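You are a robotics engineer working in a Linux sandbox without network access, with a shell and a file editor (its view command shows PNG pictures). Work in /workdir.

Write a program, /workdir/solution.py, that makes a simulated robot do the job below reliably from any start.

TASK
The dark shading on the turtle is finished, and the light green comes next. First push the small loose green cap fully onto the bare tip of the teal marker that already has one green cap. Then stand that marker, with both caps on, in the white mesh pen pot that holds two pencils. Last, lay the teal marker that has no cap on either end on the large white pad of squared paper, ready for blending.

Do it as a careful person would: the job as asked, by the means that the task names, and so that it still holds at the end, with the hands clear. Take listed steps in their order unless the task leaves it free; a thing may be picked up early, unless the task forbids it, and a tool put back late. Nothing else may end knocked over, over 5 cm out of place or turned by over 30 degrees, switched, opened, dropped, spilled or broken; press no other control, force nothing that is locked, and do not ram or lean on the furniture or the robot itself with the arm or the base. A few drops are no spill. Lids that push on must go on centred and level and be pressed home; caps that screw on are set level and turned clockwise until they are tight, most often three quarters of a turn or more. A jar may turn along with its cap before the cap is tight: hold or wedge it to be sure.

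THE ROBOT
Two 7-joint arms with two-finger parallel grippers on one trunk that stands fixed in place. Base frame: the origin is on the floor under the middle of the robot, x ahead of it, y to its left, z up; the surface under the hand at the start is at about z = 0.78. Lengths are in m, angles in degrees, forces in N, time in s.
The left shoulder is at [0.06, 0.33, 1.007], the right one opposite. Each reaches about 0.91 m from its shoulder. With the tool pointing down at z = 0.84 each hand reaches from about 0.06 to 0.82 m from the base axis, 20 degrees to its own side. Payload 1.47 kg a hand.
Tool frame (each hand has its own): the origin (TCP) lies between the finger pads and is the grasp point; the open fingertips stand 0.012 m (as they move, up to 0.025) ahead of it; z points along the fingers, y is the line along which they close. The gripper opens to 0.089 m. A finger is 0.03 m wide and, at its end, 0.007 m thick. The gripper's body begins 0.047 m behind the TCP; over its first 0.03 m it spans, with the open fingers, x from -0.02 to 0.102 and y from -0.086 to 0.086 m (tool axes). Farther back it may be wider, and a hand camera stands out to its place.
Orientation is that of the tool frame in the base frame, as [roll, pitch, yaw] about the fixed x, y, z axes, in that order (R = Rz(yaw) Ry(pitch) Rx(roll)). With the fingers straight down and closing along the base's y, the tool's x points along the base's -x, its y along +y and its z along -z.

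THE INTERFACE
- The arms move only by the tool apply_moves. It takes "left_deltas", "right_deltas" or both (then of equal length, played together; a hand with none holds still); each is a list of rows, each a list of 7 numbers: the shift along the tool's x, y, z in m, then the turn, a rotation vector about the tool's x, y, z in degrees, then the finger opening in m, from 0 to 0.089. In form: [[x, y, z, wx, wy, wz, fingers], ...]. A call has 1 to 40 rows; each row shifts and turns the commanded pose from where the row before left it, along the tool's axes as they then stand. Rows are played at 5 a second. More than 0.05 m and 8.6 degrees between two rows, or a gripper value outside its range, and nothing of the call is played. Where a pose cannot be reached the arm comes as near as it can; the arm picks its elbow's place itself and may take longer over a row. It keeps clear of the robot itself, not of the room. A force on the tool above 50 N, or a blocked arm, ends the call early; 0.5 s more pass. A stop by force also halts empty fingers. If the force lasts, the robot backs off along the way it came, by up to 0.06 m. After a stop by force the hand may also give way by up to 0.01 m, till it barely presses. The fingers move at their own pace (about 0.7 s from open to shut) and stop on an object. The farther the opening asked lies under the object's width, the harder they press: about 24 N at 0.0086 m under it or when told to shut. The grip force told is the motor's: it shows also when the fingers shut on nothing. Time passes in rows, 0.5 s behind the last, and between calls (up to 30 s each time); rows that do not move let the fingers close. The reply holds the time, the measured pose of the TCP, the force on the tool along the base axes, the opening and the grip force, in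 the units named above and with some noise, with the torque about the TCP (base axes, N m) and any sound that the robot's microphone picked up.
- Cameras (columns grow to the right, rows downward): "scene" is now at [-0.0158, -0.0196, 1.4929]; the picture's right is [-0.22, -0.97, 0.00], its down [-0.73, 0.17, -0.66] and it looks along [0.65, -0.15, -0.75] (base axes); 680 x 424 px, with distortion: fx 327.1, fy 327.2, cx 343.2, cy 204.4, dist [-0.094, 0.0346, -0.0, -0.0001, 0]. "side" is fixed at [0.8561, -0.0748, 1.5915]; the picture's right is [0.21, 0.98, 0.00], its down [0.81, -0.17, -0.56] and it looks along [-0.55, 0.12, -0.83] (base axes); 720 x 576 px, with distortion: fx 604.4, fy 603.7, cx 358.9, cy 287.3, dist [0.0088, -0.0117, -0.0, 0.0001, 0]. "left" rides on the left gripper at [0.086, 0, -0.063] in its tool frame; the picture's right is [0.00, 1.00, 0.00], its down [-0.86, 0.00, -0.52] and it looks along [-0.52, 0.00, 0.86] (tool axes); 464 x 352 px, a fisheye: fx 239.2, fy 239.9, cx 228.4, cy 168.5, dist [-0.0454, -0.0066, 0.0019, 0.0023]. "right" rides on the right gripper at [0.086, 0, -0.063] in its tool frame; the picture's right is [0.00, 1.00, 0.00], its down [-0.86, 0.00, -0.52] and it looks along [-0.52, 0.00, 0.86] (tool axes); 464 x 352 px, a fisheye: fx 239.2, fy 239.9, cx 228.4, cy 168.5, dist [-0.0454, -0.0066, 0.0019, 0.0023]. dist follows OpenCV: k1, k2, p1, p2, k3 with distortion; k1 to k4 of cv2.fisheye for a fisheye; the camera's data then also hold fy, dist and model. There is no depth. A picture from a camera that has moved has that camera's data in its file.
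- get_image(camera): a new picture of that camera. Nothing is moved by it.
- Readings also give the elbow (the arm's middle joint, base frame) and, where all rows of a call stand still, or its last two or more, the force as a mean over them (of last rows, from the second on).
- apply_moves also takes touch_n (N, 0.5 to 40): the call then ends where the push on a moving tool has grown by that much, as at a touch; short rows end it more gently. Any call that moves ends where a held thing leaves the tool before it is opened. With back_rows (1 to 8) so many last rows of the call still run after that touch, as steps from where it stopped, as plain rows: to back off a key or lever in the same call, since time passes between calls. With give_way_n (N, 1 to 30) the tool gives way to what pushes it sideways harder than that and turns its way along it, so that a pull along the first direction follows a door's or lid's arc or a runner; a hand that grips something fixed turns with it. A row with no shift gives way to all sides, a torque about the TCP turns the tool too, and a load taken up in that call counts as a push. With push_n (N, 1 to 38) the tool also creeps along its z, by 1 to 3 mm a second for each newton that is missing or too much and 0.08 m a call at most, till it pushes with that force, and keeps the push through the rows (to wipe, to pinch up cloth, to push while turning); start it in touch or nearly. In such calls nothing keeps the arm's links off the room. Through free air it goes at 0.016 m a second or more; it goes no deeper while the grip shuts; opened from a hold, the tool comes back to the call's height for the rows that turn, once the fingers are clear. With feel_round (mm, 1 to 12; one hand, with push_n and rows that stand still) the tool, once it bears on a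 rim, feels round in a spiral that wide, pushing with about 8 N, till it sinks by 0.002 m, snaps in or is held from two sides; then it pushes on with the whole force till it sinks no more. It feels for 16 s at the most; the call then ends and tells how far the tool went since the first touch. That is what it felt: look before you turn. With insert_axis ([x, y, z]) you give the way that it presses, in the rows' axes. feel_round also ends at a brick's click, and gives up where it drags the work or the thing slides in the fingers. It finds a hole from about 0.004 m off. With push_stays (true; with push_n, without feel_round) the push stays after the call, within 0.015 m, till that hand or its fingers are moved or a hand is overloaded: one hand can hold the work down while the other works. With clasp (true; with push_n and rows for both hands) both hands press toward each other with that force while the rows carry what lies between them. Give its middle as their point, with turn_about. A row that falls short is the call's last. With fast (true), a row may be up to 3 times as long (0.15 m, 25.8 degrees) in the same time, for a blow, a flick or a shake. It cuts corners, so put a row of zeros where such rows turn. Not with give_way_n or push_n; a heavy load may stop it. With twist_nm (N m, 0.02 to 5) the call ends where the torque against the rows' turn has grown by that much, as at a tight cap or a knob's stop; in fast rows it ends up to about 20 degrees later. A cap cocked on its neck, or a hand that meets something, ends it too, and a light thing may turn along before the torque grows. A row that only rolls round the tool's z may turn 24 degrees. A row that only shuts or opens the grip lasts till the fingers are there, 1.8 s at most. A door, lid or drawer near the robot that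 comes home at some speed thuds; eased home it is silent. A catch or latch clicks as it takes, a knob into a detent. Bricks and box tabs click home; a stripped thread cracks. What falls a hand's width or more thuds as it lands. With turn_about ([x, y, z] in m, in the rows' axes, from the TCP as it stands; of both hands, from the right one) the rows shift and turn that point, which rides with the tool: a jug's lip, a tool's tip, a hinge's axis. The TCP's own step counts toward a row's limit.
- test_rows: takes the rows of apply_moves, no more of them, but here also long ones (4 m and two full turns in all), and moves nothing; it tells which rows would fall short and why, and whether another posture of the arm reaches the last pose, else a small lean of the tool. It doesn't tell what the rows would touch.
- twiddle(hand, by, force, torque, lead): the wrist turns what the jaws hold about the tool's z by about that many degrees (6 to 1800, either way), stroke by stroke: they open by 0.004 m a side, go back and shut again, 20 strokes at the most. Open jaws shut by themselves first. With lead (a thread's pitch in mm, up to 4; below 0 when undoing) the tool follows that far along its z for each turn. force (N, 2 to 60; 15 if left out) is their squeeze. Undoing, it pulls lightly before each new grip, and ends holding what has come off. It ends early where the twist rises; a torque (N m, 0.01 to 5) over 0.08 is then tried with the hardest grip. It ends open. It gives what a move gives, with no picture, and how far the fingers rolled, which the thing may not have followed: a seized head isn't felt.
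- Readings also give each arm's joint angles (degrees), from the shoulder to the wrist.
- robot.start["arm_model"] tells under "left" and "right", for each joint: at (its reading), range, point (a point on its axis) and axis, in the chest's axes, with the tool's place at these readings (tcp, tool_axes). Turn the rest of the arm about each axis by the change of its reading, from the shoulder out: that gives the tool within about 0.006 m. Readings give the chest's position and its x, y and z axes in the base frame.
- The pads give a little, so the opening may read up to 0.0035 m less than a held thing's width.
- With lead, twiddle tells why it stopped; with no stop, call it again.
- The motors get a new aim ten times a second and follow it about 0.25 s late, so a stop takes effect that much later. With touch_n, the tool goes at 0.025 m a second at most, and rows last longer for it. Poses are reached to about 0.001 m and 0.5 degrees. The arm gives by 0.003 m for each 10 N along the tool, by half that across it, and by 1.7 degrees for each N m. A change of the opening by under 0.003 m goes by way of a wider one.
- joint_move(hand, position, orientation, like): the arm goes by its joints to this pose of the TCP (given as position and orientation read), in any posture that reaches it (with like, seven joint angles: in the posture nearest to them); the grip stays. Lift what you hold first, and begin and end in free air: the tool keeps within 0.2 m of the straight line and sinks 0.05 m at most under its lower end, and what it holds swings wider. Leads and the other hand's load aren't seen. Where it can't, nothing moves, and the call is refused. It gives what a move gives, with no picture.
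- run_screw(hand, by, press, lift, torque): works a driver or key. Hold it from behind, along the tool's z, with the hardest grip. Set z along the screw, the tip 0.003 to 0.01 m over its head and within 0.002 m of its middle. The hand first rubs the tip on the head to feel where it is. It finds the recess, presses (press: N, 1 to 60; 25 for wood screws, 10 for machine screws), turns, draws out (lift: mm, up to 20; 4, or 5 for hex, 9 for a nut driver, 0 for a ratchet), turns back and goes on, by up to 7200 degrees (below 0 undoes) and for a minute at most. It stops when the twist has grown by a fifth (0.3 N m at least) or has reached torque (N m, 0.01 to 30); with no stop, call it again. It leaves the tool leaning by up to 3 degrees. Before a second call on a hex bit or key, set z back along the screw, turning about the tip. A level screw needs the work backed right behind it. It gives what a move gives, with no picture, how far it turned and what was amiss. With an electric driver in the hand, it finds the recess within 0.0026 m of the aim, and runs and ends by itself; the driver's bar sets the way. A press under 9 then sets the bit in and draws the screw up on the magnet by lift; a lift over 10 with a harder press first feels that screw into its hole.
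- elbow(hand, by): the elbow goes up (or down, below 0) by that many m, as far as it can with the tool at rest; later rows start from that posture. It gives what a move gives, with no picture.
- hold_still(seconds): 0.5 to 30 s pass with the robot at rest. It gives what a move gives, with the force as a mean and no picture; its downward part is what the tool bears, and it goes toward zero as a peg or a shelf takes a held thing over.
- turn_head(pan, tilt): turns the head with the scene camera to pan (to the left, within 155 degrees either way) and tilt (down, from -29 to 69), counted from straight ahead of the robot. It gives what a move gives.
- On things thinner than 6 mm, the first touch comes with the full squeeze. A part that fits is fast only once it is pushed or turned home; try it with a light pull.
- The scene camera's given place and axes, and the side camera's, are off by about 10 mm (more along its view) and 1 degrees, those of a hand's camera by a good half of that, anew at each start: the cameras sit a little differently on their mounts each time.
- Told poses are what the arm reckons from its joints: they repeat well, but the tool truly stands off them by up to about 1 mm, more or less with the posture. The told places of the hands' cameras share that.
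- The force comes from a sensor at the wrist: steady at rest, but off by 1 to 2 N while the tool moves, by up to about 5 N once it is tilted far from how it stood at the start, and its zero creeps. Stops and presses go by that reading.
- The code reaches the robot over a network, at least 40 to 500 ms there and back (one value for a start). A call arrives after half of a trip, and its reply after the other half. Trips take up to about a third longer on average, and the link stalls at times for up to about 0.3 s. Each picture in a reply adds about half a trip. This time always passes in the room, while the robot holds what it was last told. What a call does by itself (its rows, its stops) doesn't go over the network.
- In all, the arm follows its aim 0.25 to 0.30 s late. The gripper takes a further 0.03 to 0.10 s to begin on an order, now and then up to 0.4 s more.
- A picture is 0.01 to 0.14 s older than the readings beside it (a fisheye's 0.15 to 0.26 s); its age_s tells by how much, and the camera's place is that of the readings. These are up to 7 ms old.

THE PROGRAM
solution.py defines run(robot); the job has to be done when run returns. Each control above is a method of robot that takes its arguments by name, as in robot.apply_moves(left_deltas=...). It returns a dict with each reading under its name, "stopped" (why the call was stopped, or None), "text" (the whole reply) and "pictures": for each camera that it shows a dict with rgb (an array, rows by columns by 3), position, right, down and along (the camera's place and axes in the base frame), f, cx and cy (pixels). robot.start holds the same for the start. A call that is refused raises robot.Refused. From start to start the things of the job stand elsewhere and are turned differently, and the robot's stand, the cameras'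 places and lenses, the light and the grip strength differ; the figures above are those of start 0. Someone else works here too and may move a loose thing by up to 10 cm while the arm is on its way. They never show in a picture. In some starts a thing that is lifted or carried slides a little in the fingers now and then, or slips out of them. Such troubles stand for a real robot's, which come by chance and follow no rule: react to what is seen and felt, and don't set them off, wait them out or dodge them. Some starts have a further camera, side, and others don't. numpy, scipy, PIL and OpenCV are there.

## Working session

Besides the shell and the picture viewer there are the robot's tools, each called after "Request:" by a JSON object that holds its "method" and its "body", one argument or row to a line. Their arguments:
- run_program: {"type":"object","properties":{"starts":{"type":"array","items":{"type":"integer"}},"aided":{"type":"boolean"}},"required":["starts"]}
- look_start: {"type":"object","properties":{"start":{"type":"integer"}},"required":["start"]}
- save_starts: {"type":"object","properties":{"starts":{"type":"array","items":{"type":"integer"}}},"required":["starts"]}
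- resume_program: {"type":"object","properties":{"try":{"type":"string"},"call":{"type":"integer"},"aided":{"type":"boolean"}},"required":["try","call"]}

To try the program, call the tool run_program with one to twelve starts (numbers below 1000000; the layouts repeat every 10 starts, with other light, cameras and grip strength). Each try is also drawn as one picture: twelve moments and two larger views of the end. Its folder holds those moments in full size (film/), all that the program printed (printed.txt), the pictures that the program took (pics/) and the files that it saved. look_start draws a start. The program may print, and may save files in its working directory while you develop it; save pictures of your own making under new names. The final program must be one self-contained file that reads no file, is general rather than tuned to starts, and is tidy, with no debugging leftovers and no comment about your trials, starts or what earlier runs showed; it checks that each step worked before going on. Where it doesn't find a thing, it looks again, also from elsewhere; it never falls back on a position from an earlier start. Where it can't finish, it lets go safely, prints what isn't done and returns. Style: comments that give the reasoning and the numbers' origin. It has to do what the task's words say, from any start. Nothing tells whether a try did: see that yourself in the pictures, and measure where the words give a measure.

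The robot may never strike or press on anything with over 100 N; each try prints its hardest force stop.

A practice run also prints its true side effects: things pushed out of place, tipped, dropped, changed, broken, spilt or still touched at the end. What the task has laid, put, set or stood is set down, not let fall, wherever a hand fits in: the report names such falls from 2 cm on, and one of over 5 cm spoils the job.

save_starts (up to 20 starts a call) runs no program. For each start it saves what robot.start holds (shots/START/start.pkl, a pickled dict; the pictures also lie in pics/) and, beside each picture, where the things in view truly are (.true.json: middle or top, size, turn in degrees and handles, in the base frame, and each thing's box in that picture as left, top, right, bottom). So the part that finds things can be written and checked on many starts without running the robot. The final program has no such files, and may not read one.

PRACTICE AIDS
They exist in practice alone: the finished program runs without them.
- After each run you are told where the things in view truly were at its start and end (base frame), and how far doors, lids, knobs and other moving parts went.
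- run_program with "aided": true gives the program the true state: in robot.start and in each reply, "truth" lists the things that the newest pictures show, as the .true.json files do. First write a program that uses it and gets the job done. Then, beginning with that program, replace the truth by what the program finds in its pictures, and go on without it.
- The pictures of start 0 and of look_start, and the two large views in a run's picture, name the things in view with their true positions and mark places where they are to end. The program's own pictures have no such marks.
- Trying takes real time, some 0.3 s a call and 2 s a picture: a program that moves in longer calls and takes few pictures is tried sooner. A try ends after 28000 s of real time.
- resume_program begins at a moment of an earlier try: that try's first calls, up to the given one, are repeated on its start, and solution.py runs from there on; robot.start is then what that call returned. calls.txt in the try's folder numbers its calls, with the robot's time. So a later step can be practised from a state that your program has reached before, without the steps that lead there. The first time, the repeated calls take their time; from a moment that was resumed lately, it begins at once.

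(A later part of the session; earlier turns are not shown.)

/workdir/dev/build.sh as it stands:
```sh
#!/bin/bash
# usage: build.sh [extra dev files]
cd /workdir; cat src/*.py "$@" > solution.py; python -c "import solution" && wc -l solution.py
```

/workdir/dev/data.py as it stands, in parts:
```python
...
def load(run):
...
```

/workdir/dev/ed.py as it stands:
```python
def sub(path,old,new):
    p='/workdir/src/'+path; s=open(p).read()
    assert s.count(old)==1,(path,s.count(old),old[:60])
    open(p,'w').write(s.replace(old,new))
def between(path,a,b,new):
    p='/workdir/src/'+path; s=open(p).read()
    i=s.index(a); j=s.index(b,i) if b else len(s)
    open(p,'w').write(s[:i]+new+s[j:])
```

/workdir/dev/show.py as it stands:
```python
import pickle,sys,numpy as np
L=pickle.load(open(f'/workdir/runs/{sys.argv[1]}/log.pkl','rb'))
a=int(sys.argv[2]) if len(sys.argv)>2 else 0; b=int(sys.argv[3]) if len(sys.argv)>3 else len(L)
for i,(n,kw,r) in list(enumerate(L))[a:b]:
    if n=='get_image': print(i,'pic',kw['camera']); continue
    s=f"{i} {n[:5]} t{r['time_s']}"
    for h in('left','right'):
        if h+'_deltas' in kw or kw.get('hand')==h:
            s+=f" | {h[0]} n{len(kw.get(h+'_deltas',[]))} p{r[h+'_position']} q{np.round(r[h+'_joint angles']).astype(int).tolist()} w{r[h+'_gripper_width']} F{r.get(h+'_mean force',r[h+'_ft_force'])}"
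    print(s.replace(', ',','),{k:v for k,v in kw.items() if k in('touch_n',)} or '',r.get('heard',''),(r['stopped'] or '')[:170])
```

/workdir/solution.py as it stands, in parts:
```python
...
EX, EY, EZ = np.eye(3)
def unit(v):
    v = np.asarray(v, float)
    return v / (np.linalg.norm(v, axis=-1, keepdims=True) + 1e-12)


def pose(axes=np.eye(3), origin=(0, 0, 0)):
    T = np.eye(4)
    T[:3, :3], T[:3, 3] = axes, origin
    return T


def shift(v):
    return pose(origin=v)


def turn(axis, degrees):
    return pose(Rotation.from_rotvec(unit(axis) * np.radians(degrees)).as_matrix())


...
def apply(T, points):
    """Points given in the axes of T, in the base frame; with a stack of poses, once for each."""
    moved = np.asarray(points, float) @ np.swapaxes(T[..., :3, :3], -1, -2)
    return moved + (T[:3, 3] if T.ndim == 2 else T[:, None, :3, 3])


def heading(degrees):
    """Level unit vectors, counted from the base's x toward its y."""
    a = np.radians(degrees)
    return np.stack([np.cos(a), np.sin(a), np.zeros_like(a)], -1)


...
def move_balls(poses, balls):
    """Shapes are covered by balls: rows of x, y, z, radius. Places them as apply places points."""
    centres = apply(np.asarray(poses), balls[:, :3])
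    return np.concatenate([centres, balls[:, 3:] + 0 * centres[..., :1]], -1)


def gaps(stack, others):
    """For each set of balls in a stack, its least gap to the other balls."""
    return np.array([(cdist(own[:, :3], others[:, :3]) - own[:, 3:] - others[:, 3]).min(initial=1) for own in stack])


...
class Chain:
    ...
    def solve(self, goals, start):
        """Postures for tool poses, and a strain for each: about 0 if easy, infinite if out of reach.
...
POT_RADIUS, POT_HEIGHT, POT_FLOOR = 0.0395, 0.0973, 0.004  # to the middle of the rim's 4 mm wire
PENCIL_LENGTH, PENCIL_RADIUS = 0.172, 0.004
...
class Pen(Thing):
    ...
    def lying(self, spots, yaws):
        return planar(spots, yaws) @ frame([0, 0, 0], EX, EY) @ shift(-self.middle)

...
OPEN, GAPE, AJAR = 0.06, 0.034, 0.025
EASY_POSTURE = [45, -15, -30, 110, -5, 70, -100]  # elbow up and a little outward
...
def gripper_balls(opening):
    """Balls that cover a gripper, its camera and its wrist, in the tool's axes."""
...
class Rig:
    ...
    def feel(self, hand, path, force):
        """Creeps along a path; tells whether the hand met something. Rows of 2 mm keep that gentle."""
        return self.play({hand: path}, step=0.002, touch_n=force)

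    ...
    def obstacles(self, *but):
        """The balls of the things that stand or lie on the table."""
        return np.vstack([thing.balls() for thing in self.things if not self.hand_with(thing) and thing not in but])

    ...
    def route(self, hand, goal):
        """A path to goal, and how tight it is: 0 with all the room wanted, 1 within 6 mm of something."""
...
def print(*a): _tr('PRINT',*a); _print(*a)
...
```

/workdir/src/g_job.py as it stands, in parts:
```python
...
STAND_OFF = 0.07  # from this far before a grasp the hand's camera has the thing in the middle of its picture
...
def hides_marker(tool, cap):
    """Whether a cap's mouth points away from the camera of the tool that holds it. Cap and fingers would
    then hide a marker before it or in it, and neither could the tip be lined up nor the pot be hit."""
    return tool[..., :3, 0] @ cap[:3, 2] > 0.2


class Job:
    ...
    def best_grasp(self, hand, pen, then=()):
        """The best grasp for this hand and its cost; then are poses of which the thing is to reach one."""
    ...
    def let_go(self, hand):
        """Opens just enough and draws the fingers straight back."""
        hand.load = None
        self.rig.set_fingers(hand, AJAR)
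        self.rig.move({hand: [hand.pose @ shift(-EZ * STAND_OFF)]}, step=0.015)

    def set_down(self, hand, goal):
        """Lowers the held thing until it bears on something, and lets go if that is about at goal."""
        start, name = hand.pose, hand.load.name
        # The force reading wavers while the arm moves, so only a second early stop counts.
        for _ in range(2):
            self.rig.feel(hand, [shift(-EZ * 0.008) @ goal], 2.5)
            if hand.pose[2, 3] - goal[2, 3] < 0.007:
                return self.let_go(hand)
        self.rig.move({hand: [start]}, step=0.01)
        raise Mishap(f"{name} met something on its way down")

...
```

Request:
{"method": "run_program", "body": {
  "starts": [58,60,61,62,64,65],
  "aided": true
}}

```text
start 58: the program ran to its end; ended at 352 s after 145 calls; force stops 0; side effects: none; picture: runs/023_start58/film.png
truly, at the start (base frame, m): dark green marker middle [0.722, 0.178, 0.786], turned -126.0 degrees; pen pot top [0.497, -0.145, 0.784], turned 6.0 degrees; light green marker middle [0.46, 0.115, 0.786], turned 0.0 degrees; grid paper pad middle [0.696, -0.008, 0.782], turned -92.0 degrees; pencil middle [0.513, -0.138, 0.857], turned 6.0 degrees; pencil middle [0.514, -0.149, 0.857], turned 6.0 degrees; pen pot middle [0.497, -0.145, 0.829], turned 6.0 degrees; dark green brush tip cap middle [0.52, -0.08, 0.797], turned -90.0 degrees; spray button middle [0.63, 0.575, 0.892], slid to -0.0 (shut 0.0, open 0.006); stamp cleaner spray middle [0.63, 0.575, 0.83], turned -90.0 degrees; white card panel middle [0.648, -0.295, 0.78], its own corners [[0.58, -0.25, 0.78], [0.583, -0.345, 0.78], [0.716, -0.34, 0.78], [0.713, -0.245, 0.78]], 100% lying open; gift box lid middle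 [0.625, 0.74, 0.816], turned -84.0 degrees; turtle card strip middle [0.692, 0.025, 0.784], its own corners [[0.605, 0.092, 0.784], [0.724, -0.08, 0.784], [0.779, -0.042, 0.784], [0.66, 0.13, 0.784]], 100% lying open; gift box middle [0.625, 0.74, 0.8], turned -84.0 degrees; stamp scrubber middle [0.625, 0.44, 0.786], turned -88.0 degrees; green card strip middle [0.64, -0.41, 0.78], its own corners [[0.588, -0.375, 0.78], [0.583, -0.435, 0.78], [0.692, -0.445, 0.78], [0.697, -0.385, 0.78]], 100% lying open
truly, at the end (base frame, m): dark green marker middle [0.502, -0.165, 0.878], turned 96.0 degrees; pen pot top [0.497, -0.145, 0.784], turned 6.0 degrees; light green marker middle [0.647, -0.005, 0.79], turned 33.0 degrees; grid paper pad middle [0.696, -0.008, 0.782], turned -92.0 degrees; spray button middle [0.63, 0.575, 0.892], slid to -0.0 (shut 0.0, open 0.006); stamp cleaner spray middle [0.63, 0.575, 0.83], turned -90.0 degrees; dotted embossing plate middle [0.625, -0.575, 0.783], turned -88.0 degrees; gift box lid middle [0.625, 0.74, 0.816], turned -84.0 degrees; stamp scrubber middle [0.625, 0.44, 0.786], turned -88.0 degrees; gift box middle [0.625, 0.74, 0.8], turned -84.0 degrees
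truly, parts that move: spray button slides from 0 (shut) to 6 (open) mm: -0 at the start, -0 to -0 on the way, -0 at the end; square punch lever turns from 0 (shut) to 20 (open) degrees: -0 at the start, -0 to -0 on the way, -0 at the end; square punch ram slides from 0 (shut) to 8 (open) mm: -0 at the start, -0 to -0 on the way, -0 at the end; turtle stamp case lid turns from 0 (shut) to 178 (open) degrees: -0 at the start, -0 to -0 on the way, -0 at the end
While capping the marker: the loose cap slipped out of the fingers.
While capping the marker: the cap had to be put down to be taken another way.
The job is done.

start 60: the program ran to its end; ended at 246 s after 105 calls; force stops 0; side effects: none; picture: runs/023_start60/film.png
truly, at the start (base frame, m): dark green marker middle [0.622, 0.178, 0.786], turned -126.0 degrees; pen pot top [0.315, -0.197, 0.784], turned -129.0 degrees; light green marker middle [0.36, 0.115, 0.786], turned 0.0 degrees; grid paper pad middle [0.543, -0.082, 0.782], turned 90.0 degrees; spray button middle [0.53, 0.575, 0.892], slid to -0.0 (shut 0.0, open 0.006); gift box lid middle [0.525, 0.74, 0.816], turned -84.0 degrees; stamp cleaner spray middle [0.53, 0.575, 0.83], turned -90.0 degrees; gift box middle [0.525, 0.74, 0.8], turned -84.0 degrees; pencil middle [0.3, -0.207, 0.857], turned -129.0 degrees; pencil middle [0.308, -0.213, 0.857], turned -129.0 degrees; pen pot middle [0.315, -0.197, 0.829], turned -129.0 degrees; dark green brush tip cap middle [0.42, -0.08, 0.797], turned -90.0 degrees; stamp scrubber middle [0.525, 0.44, 0.786], turned -88.0 degrees; star stamp middle [0.645, 0.505, 0.789], turned -70.0 degrees; stamp press lid middle [0.73, 0.71, 0.797], turned to -0.0 degrees (shut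 0.0, open 178.0); stamp press middle [0.738, 0.71, 0.792], turned -90.0 degrees
truly, at the end (base frame, m): dark green marker middle [0.333, -0.212, 0.878], turned 144.0 degrees; pen pot top [0.315, -0.197, 0.784], turned -129.0 degrees; light green marker middle [0.57, -0.053, 0.79], turned 35.0 degrees; grid paper pad middle [0.543, -0.082, 0.782], turned 90.0 degrees; spray button middle [0.53, 0.575, 0.892], slid to -0.0 (shut 0.0, open 0.006); stamp cleaner spray middle [0.53, 0.575, 0.83], turned -90.0 degrees; dotted embossing plate middle [0.525, -0.575, 0.783], turned -88.0 degrees; gift box lid middle [0.525, 0.74, 0.816], turned -84.0 degrees; stamp scrubber middle [0.525, 0.44, 0.786], turned -88.0 degrees; gift box middle [0.525, 0.74, 0.8], turned -84.0 degrees; dark green brush tip cap middle [0.333, -0.212, 0.925], turned 54.0 degrees; green card strip middle [0.54, -0.41, 0.78], its own corners [[0.488, -0.375, 0.78], [0.483, -0.435, 0.78], [0.592, -0.445, 0.78], [0.597, -0.385, 0.78]], 100% lying open; pencil middle [0.308, -0.213, 0.857], turned -129.0 degrees; pencil middle [0.3, -0.207, 0.857], turned -129.0 degrees; star stamp middle [0.645, 0.505, 0.789], turned -70.0 degrees; dark green fine tip cap middle [0.333, -0.212, 0.801], turned -36.0 degrees
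truly, parts that move: spray button slides from 0 (shut) to 6 (open) mm: -0 at the start, -0 to -0 on the way, -0 at the end; stamp press lid turns from 0 (shut) to 178 (open) degrees: -0 at the start, -0 to -0 on the way, -0 at the end; square punch ram slides from 0 (shut) to 8 (open) mm: -0 at the start, -0 to -0 on the way, -0 at the end; square punch lever turns from 0 (shut) to 20 (open) degrees: -0 at the start, -0 to -0 on the way, -0 at the end; turtle stamp case lid turns from 0 (shut) to 178 (open) degrees: -0 at the start, -0 to -0 on the way, -0 at the end
While capping the marker: the cap had to be put down to be taken another way.
The job is done.

start 61: the program ran to its end; ended at 261 s after 105 calls; force stops 0; side effects: none; picture: runs/023_start61/film.png
truly, at the start (base frame, m): dark green marker middle [0.672, 0.228, 0.786], turned -126.0 degrees; pen pot top [0.402, -0.113, 0.784], turned -4.0 degrees; light green marker middle [0.41, 0.165, 0.786], turned 0.0 degrees; grid paper pad middle [0.612, -0.093, 0.782], turned -88.0 degrees; pencil middle [0.418, -0.119, 0.857], turned -3.0 degrees; pencil middle [0.419, -0.109, 0.857], turned -4.0 degrees; pen pot middle [0.402, -0.113, 0.829], turned -4.0 degrees; dark green brush tip cap middle [0.47, -0.03, 0.797], turned -90.0 degrees; white card panel middle [0.598, -0.245, 0.78], its own corners [[0.53, -0.2, 0.78], [0.533, -0.295, 0.78], [0.666, -0.29, 0.78], [0.663, -0.195, 0.78]], 100% lying open; turtle card strip middle [0.605, -0.061, 0.784], its own corners [[0.513, -0.001, 0.784], [0.646, -0.162, 0.784], [0.697, -0.12, 0.784], [0.564, 0.041, 0.784]], 100% lying open; dark green fine tip cap middle [0.609, 0.272, 0.787], turned 54.0 degrees; green card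 strip middle [0.59, -0.36, 0.78], its own corners [[0.538, -0.325, 0.78], [0.533, -0.385, 0.78], [0.642, -0.395, 0.78], [0.647, -0.335, 0.78]], 100% lying open; thanks stamp middle [0.695, 0.385, 0.789], turned -82.0 degrees; stamp scrubber middle [0.575, 0.49, 0.786], turned -88.0 degrees; square punch lever middle [0.804, -0.25, 0.833], turned to -0.0 degrees (shut 0.0, open 20.0)
truly, at the end (base frame, m): dark green marker middle [0.403, -0.137, 0.878], turned 177.0 degrees; pen pot top [0.402, -0.113, 0.784], turned -4.0 degrees; light green marker middle [0.563, -0.098, 0.79], turned 37.0 degrees; grid paper pad middle [0.612, -0.093, 0.782], turned -88.0 degrees; spray button middle [0.58, 0.625, 0.892], slid to -0.0 (shut 0.0, open 0.006); stamp cleaner spray middle [0.58, 0.625, 0.83], turned -90.0 degrees; dotted embossing plate middle [0.575, -0.525, 0.783], turned -88.0 degrees; stamp scrubber middle [0.575, 0.49, 0.786], turned -88.0 degrees; gift box lid middle [0.575, 0.79, 0.816], turned -84.0 degrees; gift box middle [0.575, 0.79, 0.8], turned -84.0 degrees
truly, parts that move: square punch lever turns from 0 (shut) to 20 (open) degrees: -0 at the start, -0 to -0 on the way, -0 at the end; spray button slides from 0 (shut) to 6 (open) mm: -0 at the start, -0 to -0 on the way, -0 at the end; square punch ram slides from 0 (shut) to 8 (open) mm: -0 at the start, -0 to -0 on the way, -0 at the end; turtle stamp case lid turns from 0 (shut) to 178 (open) degrees: -0 at the start, -0 to -0 on the way, -0 at the end
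While capping the marker: the cap had to be put down to be taken another way.
The job is done.

start 62: the program ran to its end; ended at 371 s after 145 calls; force stops 0; side effects: none; picture: runs/023_start62/film.png
truly, at the start (base frame, m): dark green marker middle [0.722, 0.228, 0.786], turned -126.0 degrees; pen pot top [0.379, -0.388, 0.784], turned -137.0 degrees; light green marker middle [0.46, 0.165, 0.786], turned 0.0 degrees; grid paper pad middle [0.666, -0.161, 0.782], turned 108.0 degrees; spray button middle [0.63, 0.625, 0.892], slid to -0.0 (shut 0.0, open 0.006); pencil middle [0.363, -0.396, 0.857], turned -136.0 degrees; pencil middle [0.37, -0.403, 0.857], turned -137.0 degrees; pen pot middle [0.379, -0.388, 0.829], turned -137.0 degrees; stamp cleaner spray middle [0.63, 0.625, 0.83], turned -90.0 degrees; gift box lid middle [0.625, 0.79, 0.816], turned -84.0 degrees; dark green brush tip cap middle [0.52, -0.03, 0.797], turned -90.0 degrees; gift box middle [0.625, 0.79, 0.8], turned -84.0 degrees; white card panel middle [0.648, -0.245, 0.78], its own corners [[0.58, -0.2, 0.78], [0.583, -0.295, 0.78], [0.716, -0.29, 0.78], [0.713, -0.195, 0.78]], 100% lying open; stamp scrubber middle [0.625, 0.49, 0.786], turned -88.0 degrees; green card strip middle [0.64, -0.36, 0.78], its own corners [[0.588, -0.325, 0.78], [0.583, -0.385, 0.78], [0.692, -0.395, 0.78], [0.697, -0.335, 0.78]], 100% lying open; turtle card strip middle [0.682, -0.19, 0.784], its own corners [[0.787, -0.222, 0.784], [0.615, -0.104, 0.784], [0.577, -0.158, 0.784], [0.749, -0.277, 0.784]], 100% lying open
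truly, at the end (base frame, m): dark green marker middle [0.366, -0.372, 0.878], turned 40.0 degrees; pen pot top [0.379, -0.388, 0.784], turned -137.0 degrees; light green marker middle [0.704, -0.139, 0.79], turned -127.0 degrees; grid paper pad middle [0.667, -0.161, 0.782], turned 109.0 degrees; dark green brush tip cap middle [0.366, -0.372, 0.925], turned 39.0 degrees; pencil middle [0.37, -0.403, 0.857], turned -137.0 degrees; pencil middle [0.363, -0.396, 0.857], turned -136.0 degrees; pen pot middle [0.379, -0.388, 0.829], turned -137.0 degrees; dark green fine tip cap middle [0.366, -0.372, 0.801], turned -140.0 degrees; spray button middle [0.63, 0.625, 0.892], slid to -0.0 (shut 0.0, open 0.006); stamp cleaner spray middle [0.63, 0.625, 0.83], turned -90.0 degrees; dotted embossing plate middle [0.625, -0.525, 0.783], turned -88.0 degrees; stamp scrubber middle [0.625, 0.49, 0.786], turned -88.0 degrees
truly, parts that move: spray button slides from 0 (shut) to 6 (open) mm: -0 at the start, -0 to -0 on the way, -0 at the end; square punch ram slides from 0 (shut) to 8 (open) mm: -0 at the start, -0 to -0 on the way, -0 at the end; square punch lever turns from 0 (shut) to 20 (open) degrees: -0 at the start, -0 to -0 on the way, -0 at the end; turtle stamp case lid turns from 0 (shut) to 178 (open) degrees: -0 at the start, -0 to -0 on the way, -0 at the end; embossing machine crank turns from 0 (shut) to 360 (open) degrees: -0 at the start, -0 to -0 on the way, -0 at the end
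While capping the marker: the cap had to be put down to be taken another way.
While capping the marker: the loose cap slipped out of the fingers.
While capping the marker: the cap had to be put down to be taken another way.
The job is done.

start 64: the program ran to its end; ended at 301 s after 112 calls; force stops 0; side effects: none; picture: runs/023_start64/film.png
truly, at the start (base frame, m): dark green marker middle [0.722, 0.228, 0.786], turned -126.0 degrees; pen pot top [0.378, -0.079, 0.784], turned -62.0 degrees; light green marker middle [0.46, 0.165, 0.786], turned 0.0 degrees; grid paper pad middle [0.65, -0.008, 0.782], turned -92.0 degrees; pencil middle [0.381, -0.096, 0.857], turned -61.0 degrees; pencil middle [0.391, -0.091, 0.857], turned -62.0 degrees; pen pot middle [0.378, -0.079, 0.829], turned -62.0 degrees; dark green brush tip cap middle [0.52, -0.03, 0.797], turned -90.0 degrees; dark green fine tip cap middle [0.659, 0.272, 0.787], turned 54.0 degrees; white card panel middle [0.648, -0.245, 0.78], its own corners [[0.58, -0.2, 0.78], [0.583, -0.295, 0.78], [0.716, -0.29, 0.78], [0.713, -0.195, 0.78]], 100% lying open; turtle card strip middle [0.645, 0.025, 0.784], its own corners [[0.558, 0.091, 0.784], [0.678, -0.08, 0.784], [0.732, -0.042, 0.784], [0.612, 0.129, 0.784]], 100% lying open; green card strip middle [0.64, -0.36, 0.78], its own corners [[0.588, -0.325, 0.78], [0.583, -0.385, 0.78], [0.692, -0.395, 0.78], [0.697, -0.335, 0.78]], 100% lying open; stamp scrubber middle [0.625, 0.49, 0.786], turned -88.0 degrees; thanks stamp middle [0.745, 0.385, 0.789], turned -82.0 degrees
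truly, at the end (base frame, m): dark green marker middle [0.397, -0.067, 0.878], turned -150.0 degrees; pen pot top [0.378, -0.079, 0.784], turned -62.0 degrees; light green marker middle [0.602, -0.01, 0.79], turned 33.0 degrees; grid paper pad middle [0.65, -0.008, 0.782], turned -92.0 degrees; spray button middle [0.63, 0.625, 0.892], slid to -0.0 (shut 0.0, open 0.006); stamp cleaner spray middle [0.63, 0.625, 0.83], turned -90.0 degrees; dotted embossing plate middle [0.625, -0.525, 0.783], turned -88.0 degrees; stamp scrubber middle [0.625, 0.49, 0.786], turned -88.0 degrees
truly, parts that move: spray button slides from 0 (shut) to 6 (open) mm: -0 at the start, -0 to -0 on the way, -0 at the end; square punch lever turns from 0 (shut) to 20 (open) degrees: -0 at the start, -0 to -0 on the way, -0 at the end; embossing machine crank turns from 0 (shut) to 360 (open) degrees: -0 at the start, -0 to -0 on the way, -0 at the end; square punch ram slides from 0 (shut) to 8 (open) mm: -0 at the start, -0 to -0 on the way, -0 at the end; turtle stamp case lid turns from 0 (shut) to 178 (open) degrees: -0 at the start, -0 to -0 on the way, -0 at the end
While capping the marker: the cap had to be put down to be taken another way.
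The job is done.

start 65: the program ran to its end; ended at 235 s after 102 calls; force stops 0; side effects: none; picture: runs/023_start65/film.png
truly, at the start (base frame, m): dark green marker middle [0.622, 0.228, 0.786], turned -126.0 degrees; pen pot top [0.352, -0.26, 0.784], turned 77.0 degrees; light green marker middle [0.36, 0.165, 0.786], turned 0.0 degrees; grid paper pad middle [0.55, -0.101, 0.782], turned 180.0 degrees; pencil middle [0.361, -0.245, 0.857], turned 77.0 degrees; pencil middle [0.351, -0.243, 0.857], turned 76.0 degrees; pen pot middle [0.352, -0.26, 0.829], turned 77.0 degrees; dark green brush tip cap middle [0.42, -0.03, 0.797], turned -90.0 degrees; white card panel middle [0.548, -0.245, 0.78], its own corners [[0.48, -0.2, 0.78], [0.483, -0.295, 0.78], [0.616, -0.29, 0.78], [0.613, -0.195, 0.78]], 100% lying open; turtle card strip middle [0.583, -0.095, 0.784], its own corners [[0.647, -0.006, 0.784], [0.479, -0.131, 0.784], [0.519, -0.184, 0.784], [0.686, -0.059, 0.784]], 100% lying open; green card strip middle [0.54, -0.36, 0.78], its own corners [[0.488, -0.325, 0.78], [0.483, -0.385, 0.78], [0.592, -0.395, 0.78], [0.597, -0.335, 0.78]], 100% lying open; dark green fine tip cap middle [0.559, 0.272, 0.787], turned 54.0 degrees; square punch ram middle [0.728, -0.25, 0.814], slid to -0.0 (shut 0.0, open 0.008); square punch lever middle [0.754, -0.25, 0.833], turned to -0.0 degrees (shut 0.0, open 20.0); square punch middle [0.755, -0.25, 0.803], turned -90.0 degrees; thanks stamp middle [0.645, 0.385, 0.789], turned -82.0 degrees
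truly, at the end (base frame, m): dark green marker middle [0.38, -0.265, 0.878], turned 171.0 degrees; pen pot top [0.352, -0.26, 0.784], turned 77.0 degrees; light green marker middle [0.542, -0.055, 0.79], turned -55.0 degrees; grid paper pad middle [0.55, -0.101, 0.782], turned 180.0 degrees; spray button middle [0.53, 0.625, 0.892], slid to -0.0 (shut 0.0, open 0.006); stamp cleaner spray middle [0.53, 0.625, 0.83], turned -90.0 degrees; dark green brush tip cap middle [0.38, -0.265, 0.925], turned 81.0 degrees; dotted embossing plate middle [0.525, -0.525, 0.783], turned -88.0 degrees; stamp scrubber middle [0.525, 0.49, 0.786], turned -88.0 degrees; gift box lid middle [0.525, 0.79, 0.816], turned -84.0 degrees; pencil middle [0.361, -0.245, 0.857], turned 77.0 degrees; pencil middle [0.351, -0.243, 0.857], turned 76.0 degrees; pen pot middle [0.352, -0.26, 0.829], turned 77.0 degrees; gift box middle [0.525, 0.79, 0.8], turned -84.0 degrees; dark green fine tip cap middle [0.38, -0.265, 0.801], turned -9.0 degrees; green card strip middle [0.54, -0.36, 0.78], its own corners [[0.488, -0.325, 0.78], [0.483, -0.385, 0.78], [0.592, -0.395, 0.78], [0.597, -0.335, 0.78]], 100% lying open
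truly, parts that move: square punch ram slides from 0 (shut) to 8 (open) mm: -0 at the start, -0 to -0 on the way, -0 at the end; square punch lever turns from 0 (shut) to 20 (open) degrees: -0 at the start, -0 to -0 on the way, -0 at the end; spray button slides from 0 (shut) to 6 (open) mm: -0 at the start, -0 to -0 on the way, -0 at the end; turtle stamp case lid turns from 0 (shut) to 178 (open) degrees: -0 at the start, -0 to -0 on the way, -0 at the end
While capping the marker: the cap had to be put down to be taken another way.
The job is done.
```

```bash
cd /workdir && for s in 58 60 61 62 64 65; do echo == $s; grep -h "hold\|PRINT\|feel right [23]\.*5* True\|!!" runs/023_start$s/trace.txt | grep -v "hold  B\|job is done\|snap" | sed 's/While capping the marker://; s/ err\[[^]]*\] 1[0-9][0-9]deg//' | cut -c1-150; done; grep -h "hold  M" runs/022_start1{28,38}/trace.txt | cut -c1-100
```

```text
== 58
52 t124 PRINT cap held at -45
53 t124 hold  C slid[-0.6,0.5,-0.5] -5.5d err[-0.8,0.9,-2.2] 6deg
54 t126 PRINT FAULT drop C [521.0,-50.0,811.0]
56 t130 PRINT  the loose cap slipped out of the fingers.
67 t155 PRINT cap held at -95
68 t155 hold  C slid[-0.2,0.1,0.2] -1.2d err[-0.8,-0.2,-1.3] 63deg
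70 t162 feel right 2.5 True left 7.8 gap [99.5,-452.2,-29.4] [0.4, 0.1, 0.5]
72 t166 PRINT  the cap had to be put down to be taken another way.
85 t197 PRINT cap held at 70
92 t218 hold  M slid[-1.0,-0.6,0.2] -0.2d err[0.3,-0.3,-1.1] 0deg C slid[-2.2,-0.1,0.9] 4.4d err[1.8,-1.7,-0.7] 24deg | miss[-1.5,-1.0,62.2] 4.5d
95 t220 hold  M slid[-0.1,0.1,0.1] 0.0d err[0.0,-0.1,-1.0] 0deg C slid[1.3,-0.2,-0.5] -4.2d err[0.3,-1.1,-0.8] 19deg | miss[-0.0,-0.3,34.0] 4.3d
98 t222 hold  M slid[0.1,-0.2,0.1] -0.0d err[0.2,-0.2,-1.1] 0deg C slid[-0.2,0.3,0.4] -0.2d err[1.4,-1.2,-1.2] 20deg | miss[-0.1,0.7,35.5] 0.2d
100 t229 feel right 3 True left 3.6 gap [-0.4,0.4,1.0] [0.3, -0.5, 0.6]
105 t236 hold  M slid[0.6,-0.0,-0.1] 0.2d err[0.6,-0.8,-1.2] 0deg
108 t246 hold  M slid[-0.6,-0.1,0.9] 0.5d err[0.3,-1.6,-0.5] 1deg
115 t268 hold  M slid[0.1,0.3,0.5] 0.1d err[0.3,-2.2,-0.9] 1deg
118 t282 feel right 2.5 True left 8.0  [0.4, 0.1, 0.7]
== 60
41 t93 PRINT cap held at -15
42 t93 hold  C slid[1.4,-0.0,-0.6] -0.0d err[-0.2,-0.2,0.1] 0deg
44 t99 feel right 2.5 True left 9.0 gap [50.1,-328.9,-47.2] [0.3, 0.1, -0.4]
46 t103 PRINT  the cap had to be put down to be taken another way.
55 t120 PRINT cap held at 0
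61 t133 hold  M slid[-0.3,-0.2,-0.5] 0.0d err[-0.1,0.1,-0.6] 0deg C slid[1.2,0.5,-0.4] -0.6d err[0.5,0.5,-0.8] 75deg | miss[1.0,0.2,60.2] 0.8d
64 t135 hold  M slid[0.1,0.1,0.3] -0.0d err[-0.2,0.0,-0.8] 0deg C slid[0.1,-0.1,0.4] -1.7d err[-0.1,0.8,-0.4] 76deg | miss[-1.0,-0.5,34.2] 1.7d
66 t142 feel right 3 True left 3.2 gap [0.0,-0.8,0.5] [0.1, -0.6, -0.3]
71 t149 hold  M slid[-0.8,-0.0,0.0] 2.4d err[-0.4,0.8,-1.5] 0deg
75 t160 hold  M slid[-0.4,-0.1,-0.9] 0.1d err[-0.9,0.4,-0.0] 1deg
79 t174 feel right 2.5 True left 8.3  [0.4, 0.0, 0.6]
== 61
41 t96 PRINT cap held at -15
42 t96 hold  C slid[2.3,0.7,-1.3] -3.9d err[-0.1,0.5,0.8] 3deg
44 t103 feel right 2.5 True left 9.9 gap [46.3,-316.6,-41.6] [-0.1, 0.1, 0.4]
46 t107 PRINT  the cap had to be put down to be taken another way.
55 t126 PRINT cap held at 0
61 t139 hold  M slid[-2.5,0.8,0.5] 0.3d err[-0.9,2.2,-3.2] 0deg C slid[0.4,1.1,0.8] -0.6d err[0.1,0.0,-0.5] 1deg | miss[0.3,1.1,61.5] 0.9d
64 t143 hold  M slid[-0.3,0.1,0.2] -0.0d err[-1.1,2.3,-3.6] 0deg C slid[0.1,-0.6,0.2] 0.4d err[-0.4,-0.1,-1.5] 1deg | miss[0.3,-0.1,35.1] 0.7d
66 t150 feel right 3 True left 7.0 gap [0.2,0.5,4.3] [0.2, -0.8, 1.0]
71 t158 hold  M slid[-0.6,0.3,0.6] -0.2d err[-0.4,0.4,-1.8] 0deg
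74 t167 hold  M slid[-2.3,-0.4,2.3] 0.7d err[-2.2,-0.2,-4.1] 1deg
78 t183 feel right 2.5 True left 3.6  [0.0, 0.1, 0.6]
== 62
39 t87 PRINT cap held at -15
40 t87 hold  C slid[-1.1,0.8,0.5] 2.8d err[0.9,-1.5,-1.4] 3deg
42 t94 feel right 2.5 True left 7.8 gap [51.7,-326.0,-62.1] [0.3, 0.0, 0.5]
44 t98 PRINT  the cap had to be put down to be taken another way.
53 t114 PRINT cap held at 0
54 t118 !! thud stopped in row 15 (right hand): the held thing left the tool; the commanded pose is now th 
54 t118 PRINT  the loose cap slipped out of the fingers.
76 t195 PRINT cap held at -125
77 t195 hold  C slid[0.3,0.9,-1.5] 1.0d
79 t204 feel right 2.5 True left 9.2 gap [61.1,-262.9,-377.1] [-0.2, 0.1, 0.5]
81 t208 PRINT  the cap had to be put down to be taken another way.
92 t233 PRINT cap held at 55
99 t250 hold  M slid[0.1,-0.1,-1.7] -0.1d err[1.0,1.1,1.0] 0deg C slid[0.3,1.0,-0.2] 0.4d err[0.7,0.8,1.2] 23deg | miss[0.4,0.2,59.7] 1.0d
102 t252 hold  M slid[0.0,-0.0,0.0] 0.1d err[1.0,1.1,0.8] 1deg C slid[-0.0,-0.1,0.7] -0.9d err[0.9,-0.0,0.5] 21deg | miss[-0.4,0.2,35.3] 1.0d
104 t259 feel right 3 True left 4.1 gap [-0.1,0.4,1.3] [0.2, -0.9, -0.1]
109 t267 hold  M slid[0.5,-0.3,0.1] 0.4d err[1.0,1.1,-0.2] 0deg
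113 t280 hold  M slid[0.6,0.2,-2.3] -0.4d err[1.5,-0.1,-0.4] 1deg
118 t291 hold  M slid[-0.6,-0.0,0.2] 0.0d err[1.4,-0.6,0.1] 0deg
121 t306 feel right 2.5 True left 8.6  [0.5, 0.3, 0.6]
140 t357 feel right 2.5 True left 14.3  [0.1, 0.2, 0.7]
== 64
45 t119 PRINT cap held at -15
46 t119 hold  C slid[1.6,-0.2,-0.6] -3.2d err[-0.5,2.0,0.4] 3deg
48 t127 feel right 2.5 True left 9.4 gap [48.0,-325.2,-64.4] [0.3, 0.4, -0.4]
50 t131 PRINT  the cap had to be put down to be taken another way.
59 t152 PRINT cap held at 0
65 t166 hold  M slid[0.3,-0.1,1.5] 6.4d err[0.3,-0.4,0.2] 0deg C slid[1.6,-0.2,-0.4] -4.9d err[1.7,-0.3,1.0] 5deg | miss[8.8,0.5,59.2] 8.7d
68 t170 hold  M slid[0.5,0.1,0.1] -0.1d err[0.3,-0.7,0.0] 0deg C slid[-2.2,-0.5,-0.9] 5.4d err[-0.0,-0.4,1.6] 1deg | miss[-1.4,-0.1,35.7] 5.3d
71 t173 hold  M slid[-0.4,0.0,0.3] -0.1d err[0.5,-0.4,-0.2] 0deg C slid[-0.6,0.5,0.4] 1.0d err[-0.3,-1.1,0.6] 1deg | miss[1.1,-0.0,34.6] 1.1d
78 t191 hold  M slid[-0.1,1.0,2.3] -1.3d err[0.1,1.4,-2.4] 1deg
81 t204 hold  M slid[-1.9,-0.9,2.2] 0.4d err[-1.5,-0.9,-4.7] 0deg
85 t222 feel right 2.5 True left 4.1  [0.1, 0.4, 0.1]
== 65
41 t88 PRINT cap held at -15
42 t88 hold  C slid[2.1,0.4,-0.9] -2.5d err[-2.0,0.6,-0.2] 3deg
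44 t95 feel right 2.5 True left 9.5 gap [49.2,-316.2,-47.0] [0.3, 0.0, 0.3]
46 t99 PRINT  the cap had to be put down to be taken another way.
55 t115 PRINT cap held at 0
61 t130 hold  M slid[0.3,-0.5,0.5] 0.5d err[1.2,-0.6,-0.6] 1deg C slid[-0.2,0.2,-0.8] 0.0d err[1.4,-0.4,0.4] 75deg | miss[1.0,-0.5,61.0] 1.0d
64 t132 hold  M slid[-0.5,0.1,0.1] -0.3d err[1.1,-0.0,-0.9] 0deg C slid[0.1,-0.2,0.1] 0.2d err[1.3,0.0,0.5] 73deg | miss[-0.9,0.6,35.4] 0.6d
66 t139 feel right 3 True left 3.0 gap [-0.6,-0.1,0.7] [0.3, -0.3, 1.0]
71 t147 hold  M slid[-0.1,0.6,0.5] -0.3d err[0.7,0.2,-1.2] 1deg
74 t158 hold  M slid[-0.8,-0.4,0.4] -0.3d err[-0.8,0.8,-1.7] 0deg
78 t173 feel right 2.5 True left 7.1  [0.0, -0.2, -0.1]
97 t222 feel right 2.5 True left 9.3  [-0.3, -0.2, 0.1]
46 t103 hold  M slid[-0.5,-0.1,-0.5] -0.5d err[0.5,-0.1,-0.1] 1deg C slid[0.3,0.3,-1.0] -0.6d err[0.
49 t106 hold  M slid[0.1,-0.2,-0.2] -0.1d err[0.6,0.1,-0.0] 1deg C slid[-1.0,0.1,0.4] 2.6d err[1.1,-
56 t121 hold  M slid[-0.1,-0.3,0.8] -2.0d err[0.5,0.7,-0.3] 1deg
60 t135 hold  M slid[-4.0,-0.4,5.2] 1.7d err[-0.1,-4.4,-3.9] 2deg
46 t95 hold  M slid[-0.1,-0.1,-1.1] -0.2d err[0.0,2.1,-0.1] 1deg C slid[-1.8,0.1,2.1] 2.0d err[0.5,1
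49 t98 hold  M slid[0.3,0.3,0.1] 0.2d err[-0.1,0.9,0.2] 1deg C slid[0.0,0.2,-0.2] 0.8d err[-0.1,1.8,
56 t111 hold  M slid[1.1,-0.4,-0.8] -2.5d err[-0.8,1.7,-0.4] 1deg
60 t124 hold  M slid[-1.9,0.3,2.6] -0.1d err[0.5,-2.5,-3.7] 0deg
```

```bash
cd /workdir && tail -22 runs/023_start62/trace.txt | cut -c1-150; python dev/show.py 023_start62 133 143 | cut -c1-200; for d in runs/0{19,20,21,22,23}_start*; do grep "feel .* 2.5 " $d/trace.txt | tail -1 | awk '{printf "%s ", $8}'; done; echo; sed -n '/^54 /,/^76 /p' runs/023_start62/trace.txt | cut -c1-140
```

```text
113 t280 hold  M slid[0.6,0.2,-2.3] -0.4d err[1.5,-0.1,-0.4] 1deg
114 t280 sight pot False [] TRUE [379.0,-388.0,780.0]   
116 t286 sight pot True [(0.49,0.0)] [380.0,-389.0,829.0] err[1.0,-1.0,-0.1] 0deg  
118 t291 hold  M slid[-0.6,-0.0,0.2] 0.0d err[1.4,-0.6,0.1] 0deg
121 t306 feel right 2.5 True left 8.6  [0.5, 0.3, 0.6]
122 t308 fingers right 0.025 0.0252
125 t314 sight pot True [(0.62,0.0)] [379.0,-388.0,829.0] err[0.0,-0.5,-0.1] 0deg  
125 t314 stands_in True err[1.4,-3.6,-5.7] 6deg
127 t318 sight pad True [(0.77,0.0),(0.55,0.0)] [665.0,-161.0,784.0] err[-0.7,0.0,-0.1] 0deg  
129 t326 sight B True [(0.6,0.33),(0.61,0.32)] [461.0,149.0,786.0] err[1.4,-3.3,-0.0] 180deg  
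131 t334 feel right 3 False left 0.8  [0.3, 0.0, -0.2]
133 t336 fingers right 0 0.0133
136 t344 hold  B slid[1.8,0.6,-0.3] 2.9d err[-1.7,0.2,6.1] 178deg
137 t344 sight pad True [(0.74,0.38),(0.67,0.27)] [666.0,-162.0,784.0] err[-0.2,-0.7,-0.1] 0deg  
140 t357 feel right 2.5 True left 14.3  [0.1, 0.2, 0.7]
141 t359 fingers right 0.025 0.0255
144 t364 sight pad True [(0.72,0.0),(0.56,0.0)] [667.0,-162.0,784.0] err[0.3,-0.7,-0.1] 0deg  
144 t364 sight B True [(0.9,0.0),(0.85,0.0)] [692.0,-130.0,797.0] err[-1.3,1.2,6.7] 180deg  
144 t364 lies_on True [[74.0,-37.0,13.0],[-7.0,82.0,13.0]]
144 t364 withdraw left
145 t370 withdraw right
145 t370 PRINT The job is done.
133 apply t336.0 | r n3 p[0.4618,0.1497,0.8079] q[32,43,24,86,-20,56,-29] w0.0133 F[0.3,0.05,0.03]   
134 apply t337.9 | r n6 p[0.4621,0.1502,0.852] q[31,40,25,84,-18,61,-30] w0.0133 F[0.22,0.04,-0.1]   
135 apply t344.4 | r n28 p[0.6912,-0.1331,0.901] q[18,42,-2,67,2,70,52] w0.0133 F[0.29,0.05,-0.16]   
136 pic right
137 pic right
138 apply t347.2 | r n3 p[0.6932,-0.1311,0.9017] q[17,45,-1,62,3,75,52] w0.0133 F[0.21,0.14,-0.09]   
139 apply t355.9 | r n40 p[0.6933,-0.1305,0.8212] q[17,49,-1,68,4,64,52] w0.0133 F[0.3,0.1,0.0] {'touch_n': 2.5}  
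140 apply t357.4 | r n12 p[0.6932,-0.1305,0.8179] q[18,49,-1,69,4,64,52] w0.0133 F[0.1,0.2,0.7] {'touch_n': 2.5}  stopped in row 4 (right hand): the force on the tool changed by as much as was asked; 
141 apply t359.0 | r n3 p[0.6933,-0.1305,0.8181] q[18,49,-1,69,4,64,52] w0.0255 F[0.19,0.23,0.13]   
142 apply t361.1 | r n7 p[0.6959,-0.1333,0.8881] q[17,46,-1,62,3,73,52] w0.0255 F[0.02,0.11,0.19]   
12.0 8.9 12.9 6.9 8.3 7.6 8.6 8.2 9.7 7.9 8.4 9.3 10.4 8.3 11.0 9.2 9.8 10.7 9.3 8.5 10.9 10.3 5.5 8.4 10.5 10.4 9.5 14.3 12.7 9.3 
54 t118 !! thud stopped in row 15 (right hand): the held thing left the tool; the commanded pose is now th 
54 t118 PRINT While capping the marker: the loose cap slipped out of the fingers.
56 t122 sight C False [(0.59,0.0),(0.54,0.0)] TRUE [601.0,161.0,787.0]   
57 t126 withdraw left
58 t133 withdraw right
59 t133 clue C [(1.21, 0.0), (0.96, 0.0)] ['[607.0,168.0]', '[597.0,166.0]'] true [597.0,178.0]
61 t139 sight C True [(1.22,0.0),(1.21,-0.0)] [598.0,180.0,786.0] err[1.4,2.0,-0.5] 88deg unclear 
63 t143 sight C True [(1.21,0.61),(1.22,0.6)] [599.0,178.0,786.0] err[1.5,0.1,-0.5] 91deg unclear 
66 t168 withdraw right
68 t173 sight C False [] TRUE [601.0,161.0,787.0]  unclear 
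69 t177 withdraw left
71 t184 sight C True [(1.22,0.51),(1.22,0.51)] [597.0,177.0,786.0] err[-0.3,-0.8,-0.5] 90deg  
73 t191 feel right 3 False left 0.8  [-0.2, 0.3, -0.4]
75 t193 fingers right 0 0.0133
76 t195 PRINT cap held at -125
```

```bash
cd /workdir/dev && python - <<'EOF'
from ed import sub
sub('g_job.py','''        # The force reading wavers while the arm moves, so only a second early stop counts.
        for _ in range(2):
            self.rig.feel(hand, [shift(-EZ * 0.008) @ goal], 2.5)
            if hand.pose[2, 3] - goal[2, 3] < 0.007:
                return self.let_go(hand)
''','''        # The force reading wavers while the arm moves, so only a second early stop counts. A hand's own
        # camera tells how far its load hangs down to about 7 mm, hence the 12 mm either way.
        for early in (0.004, 0.012):
            self.rig.feel(hand, [shift(-EZ * 0.012) @ goal], 2.5)
            if hand.pose[2, 3] - goal[2, 3] < early:
                return self.let_go(hand)
''')
EOF
cd /workdir; dev/build.sh; cat > /tmp/mc.py <<'EOF'
import sys,pickle,numpy as np,types
sys.path.insert(0,'/workdir')
from solution import *
st=pickle.load(open('/workdir/shots/8/start.pkl','rb'))
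g=np.random.default_rng(int(sys.argv[1]))
for n in range(60):
    job=Job(types.SimpleNamespace(start=st)); rig=job.rig
    for h in rig.hands: h.pose=h.rest; h.joints=h.chain.solve([h.rest],EASY_POSTURE)[0][0]
    off=np.array([g.choice([0,0.05,0.1]),g.choice([0,0.05,0.1]),0])
    c=np.array([0.42,-0.08,0.78])+off; job.cap.pose=shift(c)@turn(EZ,g.normal(0,2))
    d=g.uniform(0.062,0.11); a=g.uniform(150,330)
    job.pot.pose=shift(c+heading(a)*d); py=a+180+g.uniform(-100,100)
    reach=POT_RADIUS-0.0085; P=[]
    for o in (-0.005,0.005):
        ch=np.sqrt(reach**2-o*o); f=np.array([-ch,o,0.008]); s=unit([2*ch,0,POT_HEIGHT-0.008]); P.append(apply(turn(EZ,py),[f,f+s*PENCIL_LENGTH]))
    job.pot.pencils=P
    job.bare.pose=job.bare.lying([np.array([0.36,0.10,0.7866])+off],[-90])[0]
    out=[]
    for h in rig.hands[::-1]:
        T,cost=job.best_grasp(h,job.cap)
        tight=rig.route(h,T@shift(-EZ*STAND_OFF))[1] if np.isfinite(cost) else np.nan
        mid=min(gaps(move_balls([T@shift(-EZ*s) for s in np.linspace(0,0.07,8)],gripper_balls(GAPE)),rig.obstacles(job.cap))) if np.isfinite(cost) else np.nan
        out.append(f"{h.name[0]} cost {cost:.1f} poor {int(hides_marker(T,job.cap.pose))} tight {tight:.2f} approach {mid*1e3:.0f}")
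    print(f"d {d*1e3:.0f} dir {a:.0f} pencils {(py-a)%360-180:.0f} |",' | '.join(out),flush=True)
EOF
(python /tmp/mc.py 0 > /tmp/mc0.txt & python /tmp/mc.py 1 > /tmp/mc1.txt; wait); cat /tmp/mc?.txt | wc -l; echo both inf; cat /tmp/mc?.txt | grep -c "r cost inf.*l cost inf"; cat /tmp/mc?.txt | awk '$10=="inf" || $10>6 || $14>0.5 || $16<3' | sort -k2,2n | cut -c1-140
```

```text
1718 solution.py
120
both inf
1
d 64 dir 153 pencils 63 | r cost 8.2 poor 0 tight 0.38 approach 8 | l cost inf poor 0 tight nan approach nan
d 65 dir 240 pencils 49 | r cost 12.0 poor 1 tight 0.46 approach 11 | l cost 11.6 poor 1 tight 0.46 approach 11
d 66 dir 163 pencils 74 | r cost 7.8 poor 0 tight 0.00 approach 4 | l cost 6.2 poor 0 tight 0.00 approach 10
d 68 dir 170 pencils -7 | r cost inf poor 0 tight nan approach nan | l cost inf poor 0 tight nan approach nan
d 68 dir 190 pencils 12 | r cost 6.8 poor 0 tight 0.13 approach 6 | l cost inf poor 0 tight nan approach nan
d 69 dir 271 pencils 43 | r cost inf poor 0 tight nan approach nan | l cost 3.3 poor 0 tight 0.00 approach 20
d 72 dir 201 pencils -37 | r cost 7.7 poor 0 tight 0.74 approach 3 | l cost 14.1 poor 1 tight 0.00 approach 10
```

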